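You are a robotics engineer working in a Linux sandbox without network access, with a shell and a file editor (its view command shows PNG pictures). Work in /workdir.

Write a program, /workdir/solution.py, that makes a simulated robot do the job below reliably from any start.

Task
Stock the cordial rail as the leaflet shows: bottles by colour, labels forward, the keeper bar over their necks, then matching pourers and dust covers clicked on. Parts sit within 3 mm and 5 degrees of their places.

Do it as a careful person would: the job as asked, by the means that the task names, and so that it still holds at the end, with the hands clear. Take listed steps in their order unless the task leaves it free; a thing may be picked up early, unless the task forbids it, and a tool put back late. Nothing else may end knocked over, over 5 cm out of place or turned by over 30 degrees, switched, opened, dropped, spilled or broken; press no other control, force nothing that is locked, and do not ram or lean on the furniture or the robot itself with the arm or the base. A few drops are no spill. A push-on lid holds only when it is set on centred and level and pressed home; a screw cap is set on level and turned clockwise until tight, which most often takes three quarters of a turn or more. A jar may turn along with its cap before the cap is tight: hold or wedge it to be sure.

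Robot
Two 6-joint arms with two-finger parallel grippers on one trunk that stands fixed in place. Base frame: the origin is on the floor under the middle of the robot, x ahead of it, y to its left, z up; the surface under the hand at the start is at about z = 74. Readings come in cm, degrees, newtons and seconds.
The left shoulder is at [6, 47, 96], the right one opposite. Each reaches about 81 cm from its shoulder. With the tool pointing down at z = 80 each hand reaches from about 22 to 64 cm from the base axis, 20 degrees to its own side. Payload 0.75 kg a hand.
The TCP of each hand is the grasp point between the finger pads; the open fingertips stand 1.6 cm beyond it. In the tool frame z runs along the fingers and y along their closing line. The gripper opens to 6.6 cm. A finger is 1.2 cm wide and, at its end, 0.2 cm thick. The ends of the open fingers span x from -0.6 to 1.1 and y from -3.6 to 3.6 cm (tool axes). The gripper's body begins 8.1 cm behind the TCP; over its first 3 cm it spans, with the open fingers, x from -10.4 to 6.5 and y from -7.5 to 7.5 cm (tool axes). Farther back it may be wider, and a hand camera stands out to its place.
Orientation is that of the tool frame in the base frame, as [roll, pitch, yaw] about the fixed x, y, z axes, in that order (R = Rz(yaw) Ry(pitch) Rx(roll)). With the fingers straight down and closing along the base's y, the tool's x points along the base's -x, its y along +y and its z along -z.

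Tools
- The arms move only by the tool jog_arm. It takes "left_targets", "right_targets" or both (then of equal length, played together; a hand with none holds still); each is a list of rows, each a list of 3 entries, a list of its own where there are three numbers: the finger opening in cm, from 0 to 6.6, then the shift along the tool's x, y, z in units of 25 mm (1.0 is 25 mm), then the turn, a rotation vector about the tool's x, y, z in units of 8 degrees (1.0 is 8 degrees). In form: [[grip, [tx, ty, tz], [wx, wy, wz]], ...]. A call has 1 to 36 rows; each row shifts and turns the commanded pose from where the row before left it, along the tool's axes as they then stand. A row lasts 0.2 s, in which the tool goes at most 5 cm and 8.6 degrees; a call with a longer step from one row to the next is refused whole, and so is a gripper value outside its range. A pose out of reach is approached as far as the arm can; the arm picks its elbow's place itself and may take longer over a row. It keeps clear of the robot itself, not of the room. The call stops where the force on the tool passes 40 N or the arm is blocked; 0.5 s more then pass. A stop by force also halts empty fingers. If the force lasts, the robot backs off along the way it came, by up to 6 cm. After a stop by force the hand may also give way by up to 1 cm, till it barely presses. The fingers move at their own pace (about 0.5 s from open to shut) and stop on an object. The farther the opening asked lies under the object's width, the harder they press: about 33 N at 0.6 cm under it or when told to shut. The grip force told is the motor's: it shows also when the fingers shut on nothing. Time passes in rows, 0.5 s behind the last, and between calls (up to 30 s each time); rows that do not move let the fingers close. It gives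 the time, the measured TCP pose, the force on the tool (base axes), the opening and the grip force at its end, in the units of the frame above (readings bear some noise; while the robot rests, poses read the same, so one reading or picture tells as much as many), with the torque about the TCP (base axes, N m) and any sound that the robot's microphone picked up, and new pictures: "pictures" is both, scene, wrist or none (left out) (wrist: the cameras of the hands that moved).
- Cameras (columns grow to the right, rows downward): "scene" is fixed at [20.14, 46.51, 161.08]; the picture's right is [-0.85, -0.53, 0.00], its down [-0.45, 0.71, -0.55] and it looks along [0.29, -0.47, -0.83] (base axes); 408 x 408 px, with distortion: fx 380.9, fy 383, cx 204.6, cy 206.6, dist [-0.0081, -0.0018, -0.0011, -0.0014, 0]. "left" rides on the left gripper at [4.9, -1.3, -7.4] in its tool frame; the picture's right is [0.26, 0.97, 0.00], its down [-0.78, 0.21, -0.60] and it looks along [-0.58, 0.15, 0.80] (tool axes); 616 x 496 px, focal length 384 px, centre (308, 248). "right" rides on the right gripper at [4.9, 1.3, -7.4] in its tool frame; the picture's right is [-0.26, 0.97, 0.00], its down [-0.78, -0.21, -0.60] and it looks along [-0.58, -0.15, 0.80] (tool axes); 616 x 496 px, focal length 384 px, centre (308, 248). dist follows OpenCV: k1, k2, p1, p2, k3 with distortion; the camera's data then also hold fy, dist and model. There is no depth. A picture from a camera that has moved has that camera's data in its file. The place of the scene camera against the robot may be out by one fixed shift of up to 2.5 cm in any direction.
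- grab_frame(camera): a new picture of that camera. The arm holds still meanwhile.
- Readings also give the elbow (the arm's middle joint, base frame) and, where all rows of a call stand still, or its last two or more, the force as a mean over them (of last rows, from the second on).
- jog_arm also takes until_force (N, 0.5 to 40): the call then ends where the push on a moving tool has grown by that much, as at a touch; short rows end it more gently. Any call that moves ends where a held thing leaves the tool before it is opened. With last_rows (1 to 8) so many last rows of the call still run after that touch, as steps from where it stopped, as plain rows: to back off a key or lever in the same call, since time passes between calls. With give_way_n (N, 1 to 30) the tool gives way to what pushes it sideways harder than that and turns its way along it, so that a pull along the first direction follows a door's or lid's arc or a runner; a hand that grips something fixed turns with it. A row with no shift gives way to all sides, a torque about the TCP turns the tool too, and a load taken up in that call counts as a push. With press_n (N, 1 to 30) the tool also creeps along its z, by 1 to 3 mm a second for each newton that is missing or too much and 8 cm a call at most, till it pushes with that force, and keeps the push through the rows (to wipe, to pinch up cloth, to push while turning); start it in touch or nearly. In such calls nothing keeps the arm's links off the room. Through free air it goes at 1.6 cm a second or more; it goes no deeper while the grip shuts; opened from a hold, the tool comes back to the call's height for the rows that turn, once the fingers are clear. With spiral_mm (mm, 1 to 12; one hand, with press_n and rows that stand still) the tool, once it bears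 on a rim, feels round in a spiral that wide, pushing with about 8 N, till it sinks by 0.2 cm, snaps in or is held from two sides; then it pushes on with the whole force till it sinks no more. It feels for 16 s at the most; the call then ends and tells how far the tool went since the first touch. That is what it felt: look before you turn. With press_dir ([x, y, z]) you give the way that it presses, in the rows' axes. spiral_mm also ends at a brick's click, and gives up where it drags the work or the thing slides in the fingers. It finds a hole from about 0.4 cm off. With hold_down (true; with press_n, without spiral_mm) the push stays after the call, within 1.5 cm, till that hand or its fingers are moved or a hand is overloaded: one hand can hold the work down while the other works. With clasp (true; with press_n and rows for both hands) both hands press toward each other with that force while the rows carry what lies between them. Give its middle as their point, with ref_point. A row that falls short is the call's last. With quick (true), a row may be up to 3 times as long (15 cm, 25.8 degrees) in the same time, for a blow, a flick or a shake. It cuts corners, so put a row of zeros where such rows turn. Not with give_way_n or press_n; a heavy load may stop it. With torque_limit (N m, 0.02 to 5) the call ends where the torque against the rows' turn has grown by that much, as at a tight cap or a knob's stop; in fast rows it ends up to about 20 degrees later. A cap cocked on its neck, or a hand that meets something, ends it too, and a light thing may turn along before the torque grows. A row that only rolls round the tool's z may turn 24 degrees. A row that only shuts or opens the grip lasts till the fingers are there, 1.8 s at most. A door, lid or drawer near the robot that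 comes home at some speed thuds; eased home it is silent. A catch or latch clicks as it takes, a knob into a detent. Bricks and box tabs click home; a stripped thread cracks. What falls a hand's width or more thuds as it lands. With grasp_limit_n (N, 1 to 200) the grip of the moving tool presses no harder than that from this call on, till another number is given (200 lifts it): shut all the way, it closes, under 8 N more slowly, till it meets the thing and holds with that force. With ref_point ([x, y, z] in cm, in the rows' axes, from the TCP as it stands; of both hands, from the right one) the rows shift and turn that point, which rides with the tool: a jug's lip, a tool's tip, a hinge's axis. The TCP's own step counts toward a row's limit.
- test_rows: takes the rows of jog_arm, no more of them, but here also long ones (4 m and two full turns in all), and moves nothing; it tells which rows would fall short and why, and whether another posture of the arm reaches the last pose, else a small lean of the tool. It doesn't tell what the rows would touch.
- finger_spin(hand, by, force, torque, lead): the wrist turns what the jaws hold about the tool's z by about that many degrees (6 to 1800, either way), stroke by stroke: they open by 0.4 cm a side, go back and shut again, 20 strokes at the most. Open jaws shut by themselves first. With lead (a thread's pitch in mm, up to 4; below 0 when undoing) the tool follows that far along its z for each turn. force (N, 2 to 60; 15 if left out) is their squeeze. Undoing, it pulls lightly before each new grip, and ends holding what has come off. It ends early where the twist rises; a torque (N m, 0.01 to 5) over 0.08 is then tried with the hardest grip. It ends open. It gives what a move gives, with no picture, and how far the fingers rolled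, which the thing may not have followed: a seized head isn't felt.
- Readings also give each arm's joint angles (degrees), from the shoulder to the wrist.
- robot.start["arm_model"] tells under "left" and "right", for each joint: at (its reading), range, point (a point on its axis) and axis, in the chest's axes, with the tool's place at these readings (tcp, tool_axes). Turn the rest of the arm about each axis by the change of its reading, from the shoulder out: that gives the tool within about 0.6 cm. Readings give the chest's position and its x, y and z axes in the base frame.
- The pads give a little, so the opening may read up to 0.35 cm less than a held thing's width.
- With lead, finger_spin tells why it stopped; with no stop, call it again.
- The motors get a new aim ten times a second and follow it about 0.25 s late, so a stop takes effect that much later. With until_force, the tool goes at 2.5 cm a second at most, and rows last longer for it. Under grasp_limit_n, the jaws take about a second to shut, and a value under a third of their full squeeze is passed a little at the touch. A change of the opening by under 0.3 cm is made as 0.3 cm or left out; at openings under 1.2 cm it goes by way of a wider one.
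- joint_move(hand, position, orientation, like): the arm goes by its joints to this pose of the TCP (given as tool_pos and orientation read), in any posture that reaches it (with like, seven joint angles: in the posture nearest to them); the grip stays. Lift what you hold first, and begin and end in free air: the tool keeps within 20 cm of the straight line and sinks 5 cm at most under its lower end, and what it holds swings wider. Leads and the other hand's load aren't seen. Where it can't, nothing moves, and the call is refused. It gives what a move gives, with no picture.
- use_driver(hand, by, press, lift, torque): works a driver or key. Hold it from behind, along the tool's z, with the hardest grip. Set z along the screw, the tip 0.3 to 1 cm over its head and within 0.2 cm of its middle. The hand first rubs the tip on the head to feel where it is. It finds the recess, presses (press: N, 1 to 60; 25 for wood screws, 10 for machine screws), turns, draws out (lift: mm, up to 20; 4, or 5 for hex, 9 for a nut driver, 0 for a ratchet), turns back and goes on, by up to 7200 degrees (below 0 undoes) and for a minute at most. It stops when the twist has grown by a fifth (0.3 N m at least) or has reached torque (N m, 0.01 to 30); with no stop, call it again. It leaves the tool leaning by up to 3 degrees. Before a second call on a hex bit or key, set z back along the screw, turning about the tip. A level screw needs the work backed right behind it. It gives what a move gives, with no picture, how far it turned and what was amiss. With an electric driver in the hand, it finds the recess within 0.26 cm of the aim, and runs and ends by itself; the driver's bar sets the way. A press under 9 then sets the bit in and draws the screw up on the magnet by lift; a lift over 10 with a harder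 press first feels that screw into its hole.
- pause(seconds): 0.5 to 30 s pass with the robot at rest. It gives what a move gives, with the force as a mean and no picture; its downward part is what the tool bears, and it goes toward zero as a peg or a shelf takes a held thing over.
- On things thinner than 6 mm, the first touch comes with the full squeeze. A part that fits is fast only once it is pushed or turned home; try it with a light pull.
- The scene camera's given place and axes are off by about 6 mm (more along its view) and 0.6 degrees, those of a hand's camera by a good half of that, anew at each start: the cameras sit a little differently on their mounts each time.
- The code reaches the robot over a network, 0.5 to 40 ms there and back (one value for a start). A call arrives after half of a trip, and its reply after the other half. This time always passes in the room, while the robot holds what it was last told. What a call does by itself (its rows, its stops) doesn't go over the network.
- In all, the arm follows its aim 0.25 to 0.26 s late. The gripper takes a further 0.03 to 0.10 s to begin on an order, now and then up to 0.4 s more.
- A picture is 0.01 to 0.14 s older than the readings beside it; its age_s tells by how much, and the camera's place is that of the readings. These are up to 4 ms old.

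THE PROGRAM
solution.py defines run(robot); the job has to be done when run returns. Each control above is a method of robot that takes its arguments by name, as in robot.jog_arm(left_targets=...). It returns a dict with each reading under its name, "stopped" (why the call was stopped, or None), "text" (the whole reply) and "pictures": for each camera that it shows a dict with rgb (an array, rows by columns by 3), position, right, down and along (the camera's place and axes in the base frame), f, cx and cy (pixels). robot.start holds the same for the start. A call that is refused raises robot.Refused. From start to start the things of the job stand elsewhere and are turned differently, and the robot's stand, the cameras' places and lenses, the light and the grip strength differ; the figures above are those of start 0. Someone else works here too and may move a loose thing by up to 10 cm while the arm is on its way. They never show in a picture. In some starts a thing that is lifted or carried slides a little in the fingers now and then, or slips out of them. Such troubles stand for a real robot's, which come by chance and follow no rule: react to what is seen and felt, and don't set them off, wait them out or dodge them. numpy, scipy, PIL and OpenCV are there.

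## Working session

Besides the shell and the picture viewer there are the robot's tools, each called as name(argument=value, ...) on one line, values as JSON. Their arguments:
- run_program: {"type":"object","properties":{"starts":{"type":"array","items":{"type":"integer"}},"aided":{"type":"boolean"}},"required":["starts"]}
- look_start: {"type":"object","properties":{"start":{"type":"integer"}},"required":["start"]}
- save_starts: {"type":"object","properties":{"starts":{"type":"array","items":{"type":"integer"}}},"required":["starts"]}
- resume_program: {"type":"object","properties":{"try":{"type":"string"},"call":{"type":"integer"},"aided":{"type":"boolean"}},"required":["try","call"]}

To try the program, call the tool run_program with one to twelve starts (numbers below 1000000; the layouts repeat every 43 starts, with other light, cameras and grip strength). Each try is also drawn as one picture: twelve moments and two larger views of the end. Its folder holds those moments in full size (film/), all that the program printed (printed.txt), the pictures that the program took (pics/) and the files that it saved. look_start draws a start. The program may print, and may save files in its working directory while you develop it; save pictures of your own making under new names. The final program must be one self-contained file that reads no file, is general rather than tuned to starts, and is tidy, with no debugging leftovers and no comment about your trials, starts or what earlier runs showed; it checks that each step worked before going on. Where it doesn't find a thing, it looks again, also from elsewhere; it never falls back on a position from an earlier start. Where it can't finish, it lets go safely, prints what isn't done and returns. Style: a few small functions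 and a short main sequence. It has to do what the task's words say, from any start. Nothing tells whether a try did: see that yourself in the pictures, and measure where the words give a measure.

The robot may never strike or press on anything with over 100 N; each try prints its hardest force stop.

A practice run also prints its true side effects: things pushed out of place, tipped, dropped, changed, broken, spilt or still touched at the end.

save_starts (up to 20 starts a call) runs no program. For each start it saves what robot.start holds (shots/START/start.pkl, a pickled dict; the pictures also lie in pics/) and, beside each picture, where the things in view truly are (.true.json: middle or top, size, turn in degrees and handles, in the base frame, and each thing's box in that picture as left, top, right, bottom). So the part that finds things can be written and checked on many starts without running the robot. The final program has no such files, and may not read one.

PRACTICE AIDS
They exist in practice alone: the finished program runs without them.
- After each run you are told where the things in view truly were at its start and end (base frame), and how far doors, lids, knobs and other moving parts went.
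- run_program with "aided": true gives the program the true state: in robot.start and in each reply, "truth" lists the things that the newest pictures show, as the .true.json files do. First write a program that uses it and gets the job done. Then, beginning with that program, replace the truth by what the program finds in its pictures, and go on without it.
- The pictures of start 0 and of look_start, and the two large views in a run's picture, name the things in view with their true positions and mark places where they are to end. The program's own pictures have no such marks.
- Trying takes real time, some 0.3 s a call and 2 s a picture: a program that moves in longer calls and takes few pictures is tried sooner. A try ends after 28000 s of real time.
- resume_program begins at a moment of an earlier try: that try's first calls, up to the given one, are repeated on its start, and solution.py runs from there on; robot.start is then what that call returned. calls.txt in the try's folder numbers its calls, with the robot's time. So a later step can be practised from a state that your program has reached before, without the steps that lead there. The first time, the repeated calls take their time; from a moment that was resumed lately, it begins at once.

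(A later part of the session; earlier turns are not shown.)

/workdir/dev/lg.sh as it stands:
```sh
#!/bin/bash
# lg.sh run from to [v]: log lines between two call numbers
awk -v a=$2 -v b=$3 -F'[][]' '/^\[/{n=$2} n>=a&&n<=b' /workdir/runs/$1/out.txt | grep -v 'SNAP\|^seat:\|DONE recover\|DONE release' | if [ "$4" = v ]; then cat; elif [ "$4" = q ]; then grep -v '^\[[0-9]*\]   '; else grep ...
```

```bash
cd /workdir; W=220 bash dev/lg.sh 037_start7 790 935 v | cut -c1-220 | head -120
```

```text
[790] right slide 1 moved [0. -0.01 -0.24] F [-8. -8. 4.] w 1.37 miss [0.15 0.15 -0.28] [0.11 0.1 0.03] seat [0.15 0.15 -0.28] [0.11 0.1 1.67]
[791] right slide 1 moved [-0.02 -0.01 -0.21] F [-7. -6. 4.] w 1.37 miss [0.15 0.14 -0.29] [0.09 0.09 0.06] seat [0.15 0.14 -0.29] [0.09 0.09 1.46]
[792] right slide 1 moved [0.02 -0. -0.32] F [-8. -7. 4.] w 1.37 miss [0.14 0.14 -0.31] [0.11 0.09 -0.02] seat [0.14 0.14 -0.31] [0.11 0.09 1.14]
[793] right slide 1 moved [0.05 0.02 -0.2] F [-8. -8. 4.] w 1.37 miss [0.15 0.14 -0.31] [0.16 0.1 0.02] seat [0.15 0.14 -0.31] [0.16 0.11 0.94]
[794] right slide 1 moved [-0.01 -0.01 0.01] F [-4. -3. 3.] w 1.37 miss [0.37 -0.1 -0.33] [0.14 0.1 0.27] seat [0.37 -0.1 -0.33] [0.15 0.1 0.96]
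[795] right slide 1 moved [-0.07 -0.01 -0.17] F [-4. -4. 4.] w 1.37 miss [0.44 -0.21 -0.15] [0.08 0.09 0.34] seat [0.44 -0.21 -0.15] [0.09 0.1 0.79]
[796] right slide 1 moved [0. -0. -0.22] F [-2. -2. 3.] w 1.37 miss [0.43 -0.32 -0.16] [0.08 0.09 0.37] seat [0.43 -0.32 -0.16] [0.09 0.09 0.57]
[796] right sink 15 moved [0.1 -0.05 -3.2] F [-2. -2. 3.] w 1.37 miss [0.43 -0.32 -0.16] [0.08 0.09 0.37] seat [0.43 -0.32 -0.16] [0.09 0.09 0.57]
[796] DONE insert green dust cover [54.5 8.6 92.64] yaw 67.4 tilt 0.9 truth ([55.0, 8.7, 92.7], -84.0, 1) t 1664
[801] !! None ['heard: snap']
[801] right press 5 moved [-0. -0.09 -0.58] F [2. 4. 17.] w 1.37 miss [-0.07 -0.16 0.02] [0.08 -0. -0.21] seat [-0.07 -0.16 0.02] [0.08 -0. -0.01]
[803] right grip 1 moved [0.07 0.02 0.21] F [-7. -7. 2.] w 3.06 miss [-0.26 -0.03 -0.07] [0.09 0.1 0.27] 
[804] right slide 1 moved [-0.23 -0.63 -0.31] F [8. 9. -6.] w 3.06 miss [0.04 -0.04 0.03] [0.07 0.13 -0.] 
[805] right slide 1 moved [-0.43 -1.5 -0.1] F [10. 8. -5.] w 3.06 miss [0.09 -0.04 -0.17] [0.09 0.05 -0.01] 
[806] right slide 1 moved [-0.9 -2.6 0.01] F [8. 7. -5.] w 3.06 miss [0.15 0.09 -0.03] [0.03 0.12 0.17] 
[806] DONE fasten green dust cover [54.42 8.52 92.07] yaw 67.5 tilt 0.6 truth ([55.0, 8.7, 92.1], -84.0, 0) t 1681
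[808] right grip 1 moved [-0.01 -0.09 0.07] F [7. 5. -5.] w 6.55 miss [0.06 0.01 -0.14] [0.02 0.03 0.24] 
[812] fit red dust cover 150 0.96 turn [-0.07 -0.02 -0.] move [0. -0. 0.] pic 128
[812] fit red dust cover 150 0.96 turn [-0. 0. -0.] move [-0. -0. 0.] pic 128
[812] DONE locate red dust cover [54.98 -21.4 76.82] yaw -97.2 tilt 0.4 truth ([55.5, -21.3, 76.9], -96.0, 0) t 1695
[812] ROUTE red dust cover 2.6 right w 1.39 2.99 2.99 tilt 49 cam under at [-0.03 -0.08 3.79] -> tilt 48 cam under at [-0.03 -0.08 3.79] cpu 0.3
[813] right grip 1 moved [0.06 0.09 -0.08] F [-3. -4. 1.] w 2.95 miss [0.09 -0.05 0.1] [0.06 0.09 -0.08] 
[815] fit red dust cover 70 0.9 turn [-1.04 -1.01 -0.01] move [0.09 -0.13 -0.02] pic 129
[819] right line_up 4 moved [1.38 -0.83 -1.31] F [-6. -6. 3.] w 2.95 miss [-0.06 0.15 0.13] [0.1 0.01 -0.07] 
[820] fit red dust cover 67 0.86 turn [-0.51 -0.31 -0.01] move [-0.06 0.03 0.02] pic 130
[828] right line_up 8 moved [0.25 -0.2 -0.28] F [-6. -4. 4.] w 2.95 miss [0.21 0.1 -0.34] [0.04 -0.04 0.04] 
[829] right slide 1 moved [1.66 -0.93 -1.51] F [-6. -5. 4.] w 2.95 miss [0.18 -0.29 -0.19] [0.08 -0.04 0.05] 
[830] right grip 1 moved [0.09 0.05 -0.03] F [-5. -4. 3.] w 1.08 miss [0.29 -0.35 -0.04] [0.17 0.01 0.02] 
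[831] right slide 1 moved [-0.11 -0.1 0.05] F [3. 3. -5.] w 1.08 miss [-0.12 0.64 -0.16] [-0.11 -0.1 -0.25] 
[832] right slide 1 moved [0.11 -0.06 0.67] F [6. 7. -5.] w 1.08 miss [-0.08 -0.04 0.03] [-0.01 -0.16 0.02] 
[833] right slide 1 moved [0.05 0.03 0.35] F [3. 4. -5.] w 1.08 miss [-0.05 -0.13 -0.08] [0.04 -0.12 -0.13] 
[834] right slide 1 moved [0.02 0.06 1.09] F [6. 6. -4.] w 1.08 miss [0.21 -0.29 -0.16] [0.06 -0.06 0.16] 
[835] right slide 1 moved [0.03 0.04 1.46] F [5. 7. -5.] w 1.08 miss [0.36 -0. -0.11] [0.09 -0.02 0.12] 
[836] fit red dust cover 37 0.7 turn [-0.8 -0.01 -0.03] move [-0.05 -0.04 0.03] pic 131
[836] DONE pick red dust cover [55.05 -21.36 80.47] yaw -97.4 tilt 2.7 truth ([55.7, -21.2, 80.5], -96.0, 1) t 1726
[839] right line_up 2 moved [-0.29 0.24 -0.22] F [2. 2. 3.] w 1.08 miss [0.21 -0.06 0.46] [-0.17 0.13 0.26] seat [0.21 -0.06 0.46] [-0.16 0.14 4.66]
[839] DONE carry red dust cover [48.56 7.05 96.59] yaw -13.0 tilt 0.5 truth ([48.9, 7.2, 96.6], -12.0, 3) t 1733
[843] anchor 421 0.64 [-0.34 -0.55 -0.08 0.14 -0.04 -0.06] cam [56. 21.91 102.13]
[843] anchor 337 0.62 [0.19 -0.06 -0.06 -0.11 0.01 0.03] cam [38.98 19.87 102.14]
[843] fit red dust cover 86 0.87 turn [-2.04 1.82 0.02] move [-0.3 -0.09 -0.09] pic 133
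[845] right line_up 2 moved [0.33 -0.23 -0.78] F [1. 2. 2.] w 1.08 miss [0.1 0.09 -0.02] [-0.02 -0.04 -0.02] seat [0.1 0.09 -0.02] [-0.02 -0.04 3.78]
[845] DONE aim red dust cover [48.7 6.87 95.7] yaw -13.5 tilt 0.6 truth ([49.3, 7.0, 95.8], -12.0, 1) t 1749
[846] right slide 1 moved [-0.02 -0.05 -0.39] F [1. 3. 3.] w 1.08 miss [0.01 0.13 -0.05] [-0.04 -0.1 -0.17] seat [0.01 0.13 -0.05] [-0.05 -0.1 3.39]
[847] right slide 1 moved [0.05 0.03 0.01] F [-1. 0. 3.] w 1.08 miss [0.27 -0.01 -0.07] [0.01 -0.07 0.08] seat [0.27 -0.01 -0.07] [0.01 -0.05 3.39]
[848] right slide 1 moved [0.03 0.04 -0.] F [-1. 0. 4.] w 1.08 miss [0.45 -0.11 -0.08] [0.04 -0.03 0.31] seat [0.45 -0.11 -0.08] [0.05 -0. 3.39]
[849] right slide 1 moved [0.07 0.08 0.01] F [1. 4. 6.] w 1.08 miss [0.85 -0.41 -0.09] [0.12 0.05 0.56] seat [0.85 -0.41 -0.09] [0.14 0.1 3.4]
[850] right slide 1 moved [0.05 0.05 0.01] F [1. 3. 6.] w 1.08 miss [1.19 -0.6 -0.22] [0.17 0.09 0.81] seat [1.19 -0.6 -0.22] [0.21 0.17 3.4]
[851] right slide 1 moved [0.03 0.01 0.02] F [-1. 0. 6.] w 1.08 miss [1.17 -0.66 -0.2] [0.2 0.1 1.07] seat [1.17 -0.66 -0.2] [0.24 0.18 3.42]
[851] right sink 6 moved [0.22 0.15 -0.35] F [-1. 0. 6.] w 1.08 miss [1.17 -0.66 -0.2] [0.2 0.1 1.07] seat [1.17 -0.66 -0.2] [0.24 0.18 3.42]
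[852] right wiggle 1 moved [-0.09 -0.06 -0.04] F [-0. -2. 7.] w 1.08 miss [1.21 -0.96 -0.25] [0.11 0.05 1.03] seat [1.21 -0.96 -0.25] [0.17 0.13 3.39]
[853] right wiggle 1 moved [0.01 -0. -0.] F [-2. -4. 7.] w 1.08 miss [0.9 -1.13 -0.14] [0.12 0.04 1.03] seat [0.9 -1.13 -0.14] [0.19 0.1 3.38]
[854] right wiggle 1 moved [-0.02 -0.07 0.01] F [-5. -7. 5.] w 1.08 miss [0.94 -0.87 -0.11] [0.1 -0.03 1.03] seat [0.94 -0.87 -0.11] [0.16 0.03 3.39]
[855] right wiggle 1 moved [-0.03 0.01 -0.] F [-5. -5. 5.] w 1.08 miss [1.08 -0.66 0.14] [0.07 -0.02 1.03] seat [1.08 -0.66 0.14] [0.11 0.05 3.39]
[855] FAIL insert the red dust cover did not go in
[856] right slide 1 moved [-0.17 -0.03 0.04] F [-2. -2. -3.] w 1.08 miss [-0.41 0.24 0.45] [-0.17 -0.03 -0.26] seat [0.67 -0.42 0.59] [-0.07 -0.01 3.43]
[857] right slide 1 moved [0.17 -0.01 0.43] F [-1. -2. -4.] w 1.08 miss [-0.35 -0.01 0.01] [0.01 -0.04 -0.23] seat [0.73 -0.67 0.14] [0.13 -0.01 3.86]
[858] right slide 1 moved [-0.08 0.01 0.26] F [0. 0. -4.] w 1.08 miss [-0.29 0.3 0.04] [-0.07 -0.03 -0.47] seat [0.79 -0.36 0.17] [0.03 0. 4.12]
[859] right slide 1 moved [-0.08 -0.02 1.08] F [0. -1. -4.] w 1.08 miss [0.16 0.06 0.17] [-0.15 -0.05 -0.19] seat [1.24 -0.59 0.31] [-0.04 0.01 5.2]
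[860] right slide 1 moved [0.06 -0.14 1.4] F [-0. 1. -4.] w 1.08 miss [-0.05 -0.04 -0.29] [-0.09 -0.19 -0.29] 
[861] right slide 1 moved [0.04 0.08 1.65] F [-0. -2. -3.] w 1.08 miss [-0.39 -0.05 0.04] [-0.05 -0.12 -0.04] 
[862] fit red dust cover 37 0.7 turn [0.55 -0.76 0.03] move [0.25 0.02 0.11] pic 134
[862] ROUTE red dust cover 2.2 right w 1.39 0.0 2.99 tilt 52 cam under at [0.02 0.06 3.76] -> tilt 50 cam under at [0.02 0.06 3.76] cpu 0.1
[866] right line_up 2 moved [0.28 -0.17 -0.91] F [1. 2. 4.] w 1.08 miss [0.08 0.01 0.12] [0.12 -0.1 -0.15] seat [0.08 0.01 0.12] [0.12 -0.09 4.25]
[866] DONE carry red dust cover [48.85 6.81 96.18] yaw -2.5 tilt 0.5 truth ([49.2, 7.0, 96.2], -1.0, 2) t 1811
[870] anchor 366 0.59 [-0.44 -0.52 -0.19 0.05 -0.13 -0.03] cam [55.98 20.57 103.4]
[870] anchor 305 0.66 [0.05 -0.22 0.09 -0.06 -0.04 0.09] cam [39.35 18.32 100.64]
[870] fit red dust cover 81 0.79 turn [-1.15 0.35 0.01] move [-0.28 -0.02 -0.14] pic 136
[882] right line_up 12 moved [0.01 0.14 -0.55] F [-3. -2. 2.] w 1.08 miss [-0.17 0.13 0.02] [-0.12 0.1 -0.24] seat [-0.17 0.13 0.02] [-0.13 0.09 3.56]
[882] DONE aim red dust cover [48.6 7. 95.48] yaw -2.6 tilt 0.6 truth ([49.3, 7.1, 95.7], -1.0, 2) t 1837
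[883] right slide 1 moved [0.12 -0.05 -0.01] F [2. 2. 4.] w 1.08 miss [0.15 0.15 -0.24] [0. 0.05 -0.01] seat [0.15 0.15 -0.24] [-0.01 0.06 3.55]
[884] right slide 1 moved [0.02 0.01 -0.18] F [3. 4. 2.] w 1.08 miss [0.28 0.17 -0.17] [0.03 0.06 0.04] seat [0.28 0.17 -0.17] [0.01 0.08 3.36]
[885] right slide 1 moved [0.04 0.01 -0.] F [-2. -1. 5.] w 1.08 miss [0.46 0.11 -0.38] [0.07 0.07 0.28] seat [0.46 0.11 -0.38] [0.06 0.1 3.36]
[886] right slide 1 moved [0.01 0.01 0.01] F [1. 2. 6.] w 1.08 miss [0.65 -0.02 -0.27] [0.08 0.08 0.53] seat [0.65 -0.02 -0.27] [0.08 0.13 3.37]
[887] right slide 1 moved [0.12 0.07 0.03] F [4. 4. 7.] w 1.08 miss [1.17 -0.38 -0.33] [0.2 0.15 0.8] seat [1.17 -0.38 -0.33] [0.23 0.23 3.4]
[887] right sink 5 moved [0.32 0.05 -0.16] F [4. 4. 7.] w 1.08 miss [1.17 -0.38 -0.33] [0.2 0.15 0.8] seat [1.17 -0.38 -0.33] [0.23 0.23 3.4]
[888] right wiggle 1 moved [-0.01 0.01 -0.02] F [-7. -8. 3.] w 1.08 miss [0.84 -0.08 -0.27] [0.19 0.16 0.78] seat [0.84 -0.08 -0.27] [0.2 0.22 3.38]
[889] right wiggle 1 moved [0.08 -0.06 -0.01] F [-6. -8. 1.] w 1.08 miss [0.83 -0.14 -0.24] [0.27 0.1 0.77] seat [0.83 -0.14 -0.24] [0.28 0.16 3.37]
[890] right wiggle 1 moved [0.06 -0.07 -0.02] F [-7. -8. 2.] w 1.08 miss [0.83 -0.4 -0.48] [0.34 0.03 0.76] seat [0.83 -0.4 -0.48] [0.36 0.09 3.35]
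[891] right wiggle 1 moved [0.01 -0.27 -0.79] F [-4. -6. 0.] w 1.08 miss [-0.13 0.13 -0.32] [0.35 -0.24 -0.03] seat [-0.13 0.13 -0.32] [0.34 -0.25 2.57]
[892] right slide 1 moved [0.1 0.08 -0.55] F [2. 2. 3.] w 1.08 miss [0.06 -0.26 -0.35] [0.45 -0.17 0.15] seat [0.06 -0.26 -0.35] [0.47 -0.16 2.01]
[893] right slide 1 moved [-0.01 0.03 -0.51] F [2. 1. 2.] w 1.08 miss [0. -0.18 -0.29] [0.45 -0.13 0.19] seat [0. -0.18 -0.29] [0.46 -0.13 1.5]
[894] right slide 1 moved [0.01 -0.01 -0.55] F [1. 1. 4.] w 1.08 miss [0.01 -0.18 -0.31] [0.46 -0.14 0.15] seat [0.01 -0.18 -0.31] [0.47 -0.14 0.95]
[895] right slide 1 moved [0.08 0.11 -0.13] F [4. 4. 6.] w 1.08 miss [0.75 -0.49 -0.65] [0.54 -0.04 0.57] seat [0.75 -0.49 -0.65] [0.57 0.02 0.82]
[896] right slide 1 moved [-0.01 0.01 0.] F [4. 3. 6.] w 1.08 miss [0.86 -0.52 -0.55] [0.53 -0.02 0.7] seat [0.86 -0.52 -0.55] [0.56 0.04 0.82]
[896] DONE insert red dust cover [49.27 6.91 92.75] yaw -3.1 tilt 0.9 truth ([49.9, 7.0, 93.0], -2.0, 2) t 1876
[908] right press 12 moved [-0.21 -0.21 -0.08] F [8. -2. 35.] w 1.08 miss [-0.18 -0.11 -0.33] [0.32 -0.23 0.62] seat [-0.18 -0.11 -0.33] [0.33 -0.24 0.74]
[910] right grip 1 moved [0.4 -0.19 0.16] F [-3. -3. -1.] w 2.99 miss [0.29 -0.1 -0.51] [0.42 -0.42 0.29] 
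[911] right slide 1 moved [-0.32 -0.24 0.41] F [9. 11. 0.] w 2.99 miss [0.33 -0.04 -0.32] [0.33 -0.17 0.26] 
[911] MOVED red dust cover [50.6, 6.2, 92.0] [55.1, 4.0, 77.9] -18.0 -75.0 4 [array([44.92, 12.75, 95.44]), array([49.44, 6.02, 95.19])]
[912] right slide 1 moved [-0.82 -0.76 0.73] F [8. 8. -1.] w 2.99 miss [0.29 0.04 -0.06] [-0.01 0.13 0.04] 
[912] MOVED red dust cover [55.1, 4.0, 77.9] [66.0, -2.9, 74.7] -75.0 131.0 93 [array([44.92, 12.75, 95.44]), array([48.63, 5.25, 95.92])]
[913] !! None ['heard: thud']
[913] right slide 1 moved [-0.73 -2.1 1.79] F [8. 10. -1.] w 2.99 miss [0.08 -0.28 0.2] [0.14 0.01 0.06] 
[913] FAIL fasten the red dust cover did not click
[918] fit red dust cover 156 1.0 turn [-31.16 86.52 34.93] move [15.04 -11.24 -16.01] pic 138
[918] fit red dust cover 156 1.0 turn [-3.72 4.04 -5.12] move [-0.25 0.26 0.4] pic 138
[918] fit red dust cover 156 1.0 turn [-0.03 0.03 -0.02] move [0. 0. 0.] pic 138
[920] right grip 1 moved [-0.18 -0.13 -0.08] F [2. 1. 0.] w 6.59 miss [0.27 0.32 -0.43] [-0.18 -0.13 -0.08] 
[924] fit red dust cover 140 0.9 turn [0.06 -0.07 0.03] move [-0.01 -0.01 -0.] pic 140
[924] fit red dust cover 140 0.9 turn [0. -0. 0.] move [0. 0. -0.] pic 140
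[924] DONE locate red dust cover [65.41 -3.15 74.73] yaw -132.1 tilt 93.2 truth ([66.0, -2.9, 74.7], 131.0, 93) t 1929
[929] fit yellow dust cover 143 0.92 turn [-0.14 0.12 -0.15] move [-0.01 -0.01 -0.] pic 142
[929] fit yellow dust cover 143 0.92 turn [-0.03 0.03 -0.03] move [0. -0. -0.] pic 142
[929] fit blue dust cover 154 0.99 turn [0.28 -0.09 0.35] move [-0.02 0. 0.02] pic 142
[929] DONE locate yellow dust cover [45.6 -18.83 75.42] yaw 40.8 tilt 90.7 truth ([46.1, -18.7, 75.5], 149.0, 93) t 1941
[929] ROUTE yellow dust cover 8.4 right w 1.55 2.05 2.75 tilt 2 cam under at [-1.13 0.01 0.43] -> tilt 26 cam under at [0.16 0.05 4.3] PASSED cpu 1.5
[930] right grip 1 moved [0.01 0.16 -0.] F [-2. -3. 1.] w 2.05 miss [0.21 -0.04 -0.04] [0.01 0.16 -0.] 
[932] fit yellow dust cover 77 0.99 turn [-0.14 0.1 1.48] move [-0.02 0.04 -0.13] pic 143
```

```bash
cd /workdir; grep -h 'END\|DONE fasten\|DONE insert\|DONE aim' runs/037_start7/out.txt | sed 's/  */ /g' | cut -c1-170; cat dev/log.py dev/wrap.py | head -120
```

```text
[113] DONE aim green bottle [54.53 8.57 84.27] yaw -166.3 tilt 0.3 truth ([55.0, 8.7, 84.4], -165.0, 0) t 431
[127] DONE insert green bottle [54.78 8.37 81.71] yaw -166.4 tilt 0.7 truth ([55.1, 8.5, 81.8], -166.0, 1) t 445
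[195] DONE aim red bottle [48.64 7.15 84.28] yaw -166.3 tilt 0.1 truth ([49.1, 7.2, 84.5], -163.0, 0) t 555
[209] DONE insert red bottle [48.63 6.92 81.62] yaw -166.4 tilt 0.5 truth ([49.0, 7.1, 81.8], -163.0, 1) t 568
[266] DONE aim yellow bottle [42.46 5.66 84.52] yaw -166.3 tilt 0.3 truth ([42.9, 5.7, 84.6], -166.0, 1) t 662
[278] DONE insert yellow bottle [42.48 5.61 81.73] yaw -166.2 tilt 0.5 truth ([42.8, 5.7, 81.8], -166.0, 1) t 672
[343] DONE aim blue bottle [36.5 4.07 84.39] yaw -166.2 tilt 0.1 truth ([36.9, 4.2, 84.4], -167.0, 1) t 753
[355] DONE insert blue bottle [36.49 3.97 81.8 ] yaw -166.3 tilt 0.2 truth ([36.9, 4.1, 81.8], -166.0, 1) t 762
[410] DONE aim keeper bar [45.54 6.29 89.49] yaw 13.7 tilt 0.0 truth ([45.9, 6.4, 89.7], 14.0, 1) t 865
[424] DONE insert keeper bar [45.62 6.37 86.9 ] yaw 14.0 tilt 0.5 truth ([46.0, 6.5, 87.1], 14.0, 1) t 884
[519] DONE aim green pourer [54.39 8.5 92.33] yaw -157.6 tilt 0.7 truth ([55.0, 8.8, 92.5], 114.0, 1) t 1117
[527] DONE insert green pourer [54.26 8.46 90.43] yaw -157.6 tilt 0.5 truth ([54.8, 8.7, 90.6], 114.0, 1) t 1127
[535] DONE fasten green pourer [54.44 8.52 90.24] yaw -157.4 tilt 0.6 truth ([54.9, 8.6, 90.3], 113.0, 0) t 1140
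[593] DONE aim red pourer [48.76 6.92 92.25] yaw -138.0 tilt 0.7 truth ([49.4, 7.1, 92.5], 33.0, 0) t 1260
[601] DONE insert red pourer [48.69 6.8 90.12] yaw -138.2 tilt 0.2 truth ([49.3, 6.9, 90.4], 33.0, 0) t 1278
[611] DONE fasten red pourer [48.71 6.91 90.1 ] yaw -138.0 tilt 0.5 truth ([49.0, 7.2, 90.3], 33.0, 0) t 1295
[648] DONE aim yellow pourer [42.39 5.71 92.33] yaw 104.1 tilt 0.5 truth ([43.0, 5.9, 92.7], -83.0, 2) t 1373
[661] DONE insert yellow pourer [42.53 5.99 90.04] yaw 103.9 tilt 0.4 truth ([43.1, 6.2, 90.4], -83.0, 2) t 1423
[670] DONE fasten yellow pourer [42.41 5.69 90.21] yaw 103.9 tilt 0.6 truth ([43.0, 5.8, 90.3], -83.0, 0) t 1437
[717] DONE aim blue pourer [36.29 3.97 92.32] yaw 58.4 tilt 0.6 truth ([36.6, 3.9, 92.4], -31.0, 7) t 1532
[725] DONE insert blue pourer [36.4 4.03 90.45] yaw 58.4 tilt 0.7 truth ([36.8, 4.0, 90.6], -31.0, 5) t 1542
[734] DONE fasten blue pourer [36.32 3.98 90.27] yaw 58.3 tilt 0.7 truth ([36.9, 4.1, 90.3], -31.0, 0) t 1557
[781] DONE aim green dust cover [54.41 8.65 95.83] yaw 67.4 tilt 0.4 truth ([54.9, 8.7, 95.8], -84.0, 1) t 1641
[796] DONE insert green dust cover [54.5 8.6 92.64] yaw 67.4 tilt 0.9 truth ([55.0, 8.7, 92.7], -84.0, 1) t 1664
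[806] DONE fasten green dust cover [54.42 8.52 92.07] yaw 67.5 tilt 0.6 truth ([55.0, 8.7, 92.1], -84.0, 0) t 1681
[845] DONE aim red dust cover [48.7 6.87 95.7 ] yaw -13.5 tilt 0.6 truth ([49.3, 7.0, 95.8], -12.0, 1) t 1749
[882] DONE aim red dust cover [48.6 7. 95.48] yaw -2.6 tilt 0.6 truth ([49.3, 7.1, 95.7], -1.0, 2) t 1837
[896] DONE insert red dust cover [49.27 6.91 92.75] yaw -3.1 tilt 0.9 truth ([49.9, 7.0, 93.0], -2.0, 2) t 1876
[988] DONE aim yellow dust cover [42.44 5.67 95.85] yaw 113.5 tilt 0.9 truth ([43.1, 5.8, 96.0], -46.0, 2) t 2038
[1003] DONE insert yellow dust cover [42.22 5.72 92.19] yaw 113.6 tilt 0.7 truth ([42.9, 5.8, 92.3], -46.0, 2) t 2054
[1011] DONE fasten yellow dust cover [42.4 5.7 92.03] yaw 113.3 tilt 0.6 truth ([42.9, 5.8, 92.1], -46.0, 0) t 2065
[1050] DONE aim blue dust cover [36.31 4.01 95.78] yaw 118.0 tilt 0.7 truth ([36.9, 4.1, 95.9], -40.0, 1) t 2137
[1065] DONE insert blue dust cover [36.33 3.86 92.32] yaw 117.5 tilt 0.6 truth ([36.9, 4.0, 92.5], -40.0, 1) t 2155
[1073] DONE fasten blue dust cover [36.3 3.98 92.1 ] yaw 117.8 tilt 0.7 truth ([36.9, 4.1, 92.1], -40.0, 0) t 2166
[1101] END rail [45.5 6.37 81.12] yaw -166.2 tilt 0.0 truth ([45.9, 6.5, 81.1], -166.0, 0)
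[1101] END board [ 46.47 -14.37 75.4 ] yaw -6.3 tilt 0.0 truth ([47.2, -14.2, 75.4], -96.0, 0)
[1101] END keeper bar [45.5 6.37 87.05] yaw 13.8 tilt 0.0 truth ([45.8, 6.5, 87.0], 14.0, 0)
[1101] END green bottle [54.52 8.48 81.79] yaw -165.6 tilt 0.6 truth ([55.0, 8.7, 81.8], -166.0, 0)
[1101] END red bottle [48.63 6.92 81.65] yaw -163.6 tilt 0.5 truth ([49.0, 7.2, 81.8], -163.0, 0)
[1101] END yellow bottle [42.46 5.61 81.76] yaw -167.0 tilt 0.6 truth ([42.9, 5.8, 81.8], -166.0, 0)
[1101] END blue bottle [36.43 3.98 81.83] yaw -165.6 tilt 0.7 truth ([36.9, 4.1, 81.8], -166.0, 0)
[1101] END green pourer [54.44 8.52 90.24] yaw -157.4 tilt 0.6 truth ([55.0, 8.7, 90.3], 113.0, 0)
[1101] END red pourer [48.71 6.91 90.1 ] yaw -138.0 tilt 0.5 truth ([49.0, 7.2, 90.3], 33.0, 0)
[1101] END yellow pourer [42.41 5.69 90.21] yaw 103.9 tilt 0.6 truth ([42.9, 5.8, 90.3], -83.0, 0)
[1101] END blue pourer [36.32 3.98 90.27] yaw 58.3 tilt 0.7 truth ([36.9, 4.1, 90.3], -31.0, 0)
[1101] END green dust cover [54.42 8.52 92.07] yaw 67.5 tilt 0.6 truth ([55.0, 8.7, 92.1], -84.0, 0)
[1101] END red dust cover [65.4 -3.13 74.7 ] yaw -133.4 tilt 93.8 truth ([66.0, -2.9, 74.7], 131.0, 93)
[1101] END yellow dust cover [42.4 5.7 92.03] yaw 113.3 tilt 0.6 truth ([42.9, 5.8, 92.1], -46.0, 0)
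[1101] END blue dust cover [36.3 3.98 92.1 ] yaw 117.8 tilt 0.7 truth ([36.9, 4.1, 92.1], -40.0, 0)


# ---- development logging
import pickle,time,sys
np.set_printoptions(precision=2,suppress=True,linewidth=220)
TRUTH={};PICS=[];CALLS=[];STATE={};TAG=['']
def note(*a): print(f'[{len(CALLS)+STATE.get("n",0)}]',*a)
class Spy:
    def __init__(s,r): s.r=r;s.start=r.start;s.Refused=r.Refused;s.keep(r.start)
    def keep(s,rep):
        for t in rep.get('truth') or []:
            o=TRUTH.get(t['name'])
            if o and norm(np.array(o['centre'])-t['centre'])>1.5 and not any(a.load for a in STATE['b'].arms): note('MOVED',t['name'],o['centre'],t['centre'],o['yaw'],t['yaw'],t['tilt'],[a.pose[:3,3] for a in STATE['b'].arms])
            TRUTH[t['name']]=t
    def __getattr__(s,n):
        def f(**k):
            rep=getattr(s.r,n)(**k);s.keep(rep)
            CALLS.append((n,k,{a:b for a,b in rep.items() if a not in('pictures','truth')}))
            if n=='grab_frame':
                b=STATE['b'];arm=getattr(b,k['camera'])
                PICS.append(dict(h=arm.name,q=arm.q,width=arm.width,call=len(CALLS),tag=TAG[0],truth=dict(TRUTH),other=(b.other(arm).q,b.other(arm).width),things={t.name:(t.pose,t.carrier and t.carrier.name) for t in b.things}))
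            else:
                snd=[f'{a}: {v}' for a,v in rep.items() if ('sound' in a or 'heard' in a) and v]
                if rep.get('stopped') or snd: note('!!',rep.get('stopped'),snd)
            return rep
        return f
_Bench=Bench
def Bench(robot):
    b=STATE['b']=_Bench(robot);return b
def dump():
    b=STATE['b'];pickle.dump(dict(pics=PICS,calls=CALLS,errors=[a.errors for a in b.arms],things={t.name:(t.pose,t.carrier and t.carrier.name) for t in b.things}),open('log.pkl','wb'))
def snap(name):
    b=STATE['b'];note('SNAP',name)
    pickle.dump(dict(arms=[(a.errors,a.opening,a.play,a.aim,a.load and a.load.name) for a in b.arms],more=[(a.hold,a.goal,a.trim,a.band) for a in b.arms],things={t.name:(t.local,t.carrier and t.carrier.name) for t in b.things},seats={t.name:t.seat for t in b.things},truth=dict(TRUTH),n=len(CALLS)+STATE.get('n',0)),open(f'snap_{len(CALLS)+STATE.get("n",0)}.pkl','wb'))
def restore(b,path):
    d=pickle.load(open(path,'rb'));N={t.name:t for t in b.things+list(b.arms)};N[None]=None
    for a,(e,o,p,aim,l) in zip(b.arms,d['arms']): a.set_errors(e);a.opening,a.load=o,N[l]
    for n,(l,c) in d['things'].items(): N[n].local,N[n].carrier=l,N[c]
    for n,m in d.get('seats',{}).items(): N[n].seat=m
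    for a,x in zip(b.arms,d['arms']): a.rest(x[2])
    for a,x,y in zip(b.arms,d['arms'],d.get('more',[])): a.hold,a.goal,a.trim,a.band=y;a.aim=x[3]
    TRUTH.update(d['truth']);STATE['n']=d['n']
FR=dict(green='apple',red='cherry',yellow='lemon',blue='blueberry')
def tname(t): return {'rail':'cordial rail','board':'pourer board'}.get(t.name) or (FR[t.colour]+' cordial bottle' if isinstance(t,Bottle) else t.name)
def tr(t):
    x=TRUTH.get(tname(t));return x and (x['centre'],x['yaw'],x['tilt'])
def show(t):
    if t.pose is None: return f'{t.name} None truth {tr(t)}'
    c=apply(t.pose,(t.points.min(0)+t.points.max(0))[None]/2)[0]
    return f'{t.name} {c} yaw {np.degrees(np.arctan2(t.pose[1,0],t.pose[0,0])):.1f} tilt {np.degrees(np.arccos(min(1,t.pose[2,2]))):.1f} truth {tr(t)}'

def run(robot):
    import traceback
    out=sys.stdout;sys.stdout=open('out.txt','w',buffering=1);STATE['t0']=t0=time.time();c0=time.process_time()
    try: main(Spy(robot))
    except Exception as e:
        traceback.print_exc(file=sys.stdout);print('ERR',repr(e)[:200],file=out)
    note('real',round(time.time()-t0),'cpu',round(time.process_time()-c0),'pics',len(PICS));dump()
    sys.stdout.close();sys.stdout=out
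    L=open('out.txt').read().splitlines();print('\n'.join(l[:150] for l in L if ' FAIL' in l or 'MOVED' in l)[:900]);print('\n'.join(L[-2:]))
```

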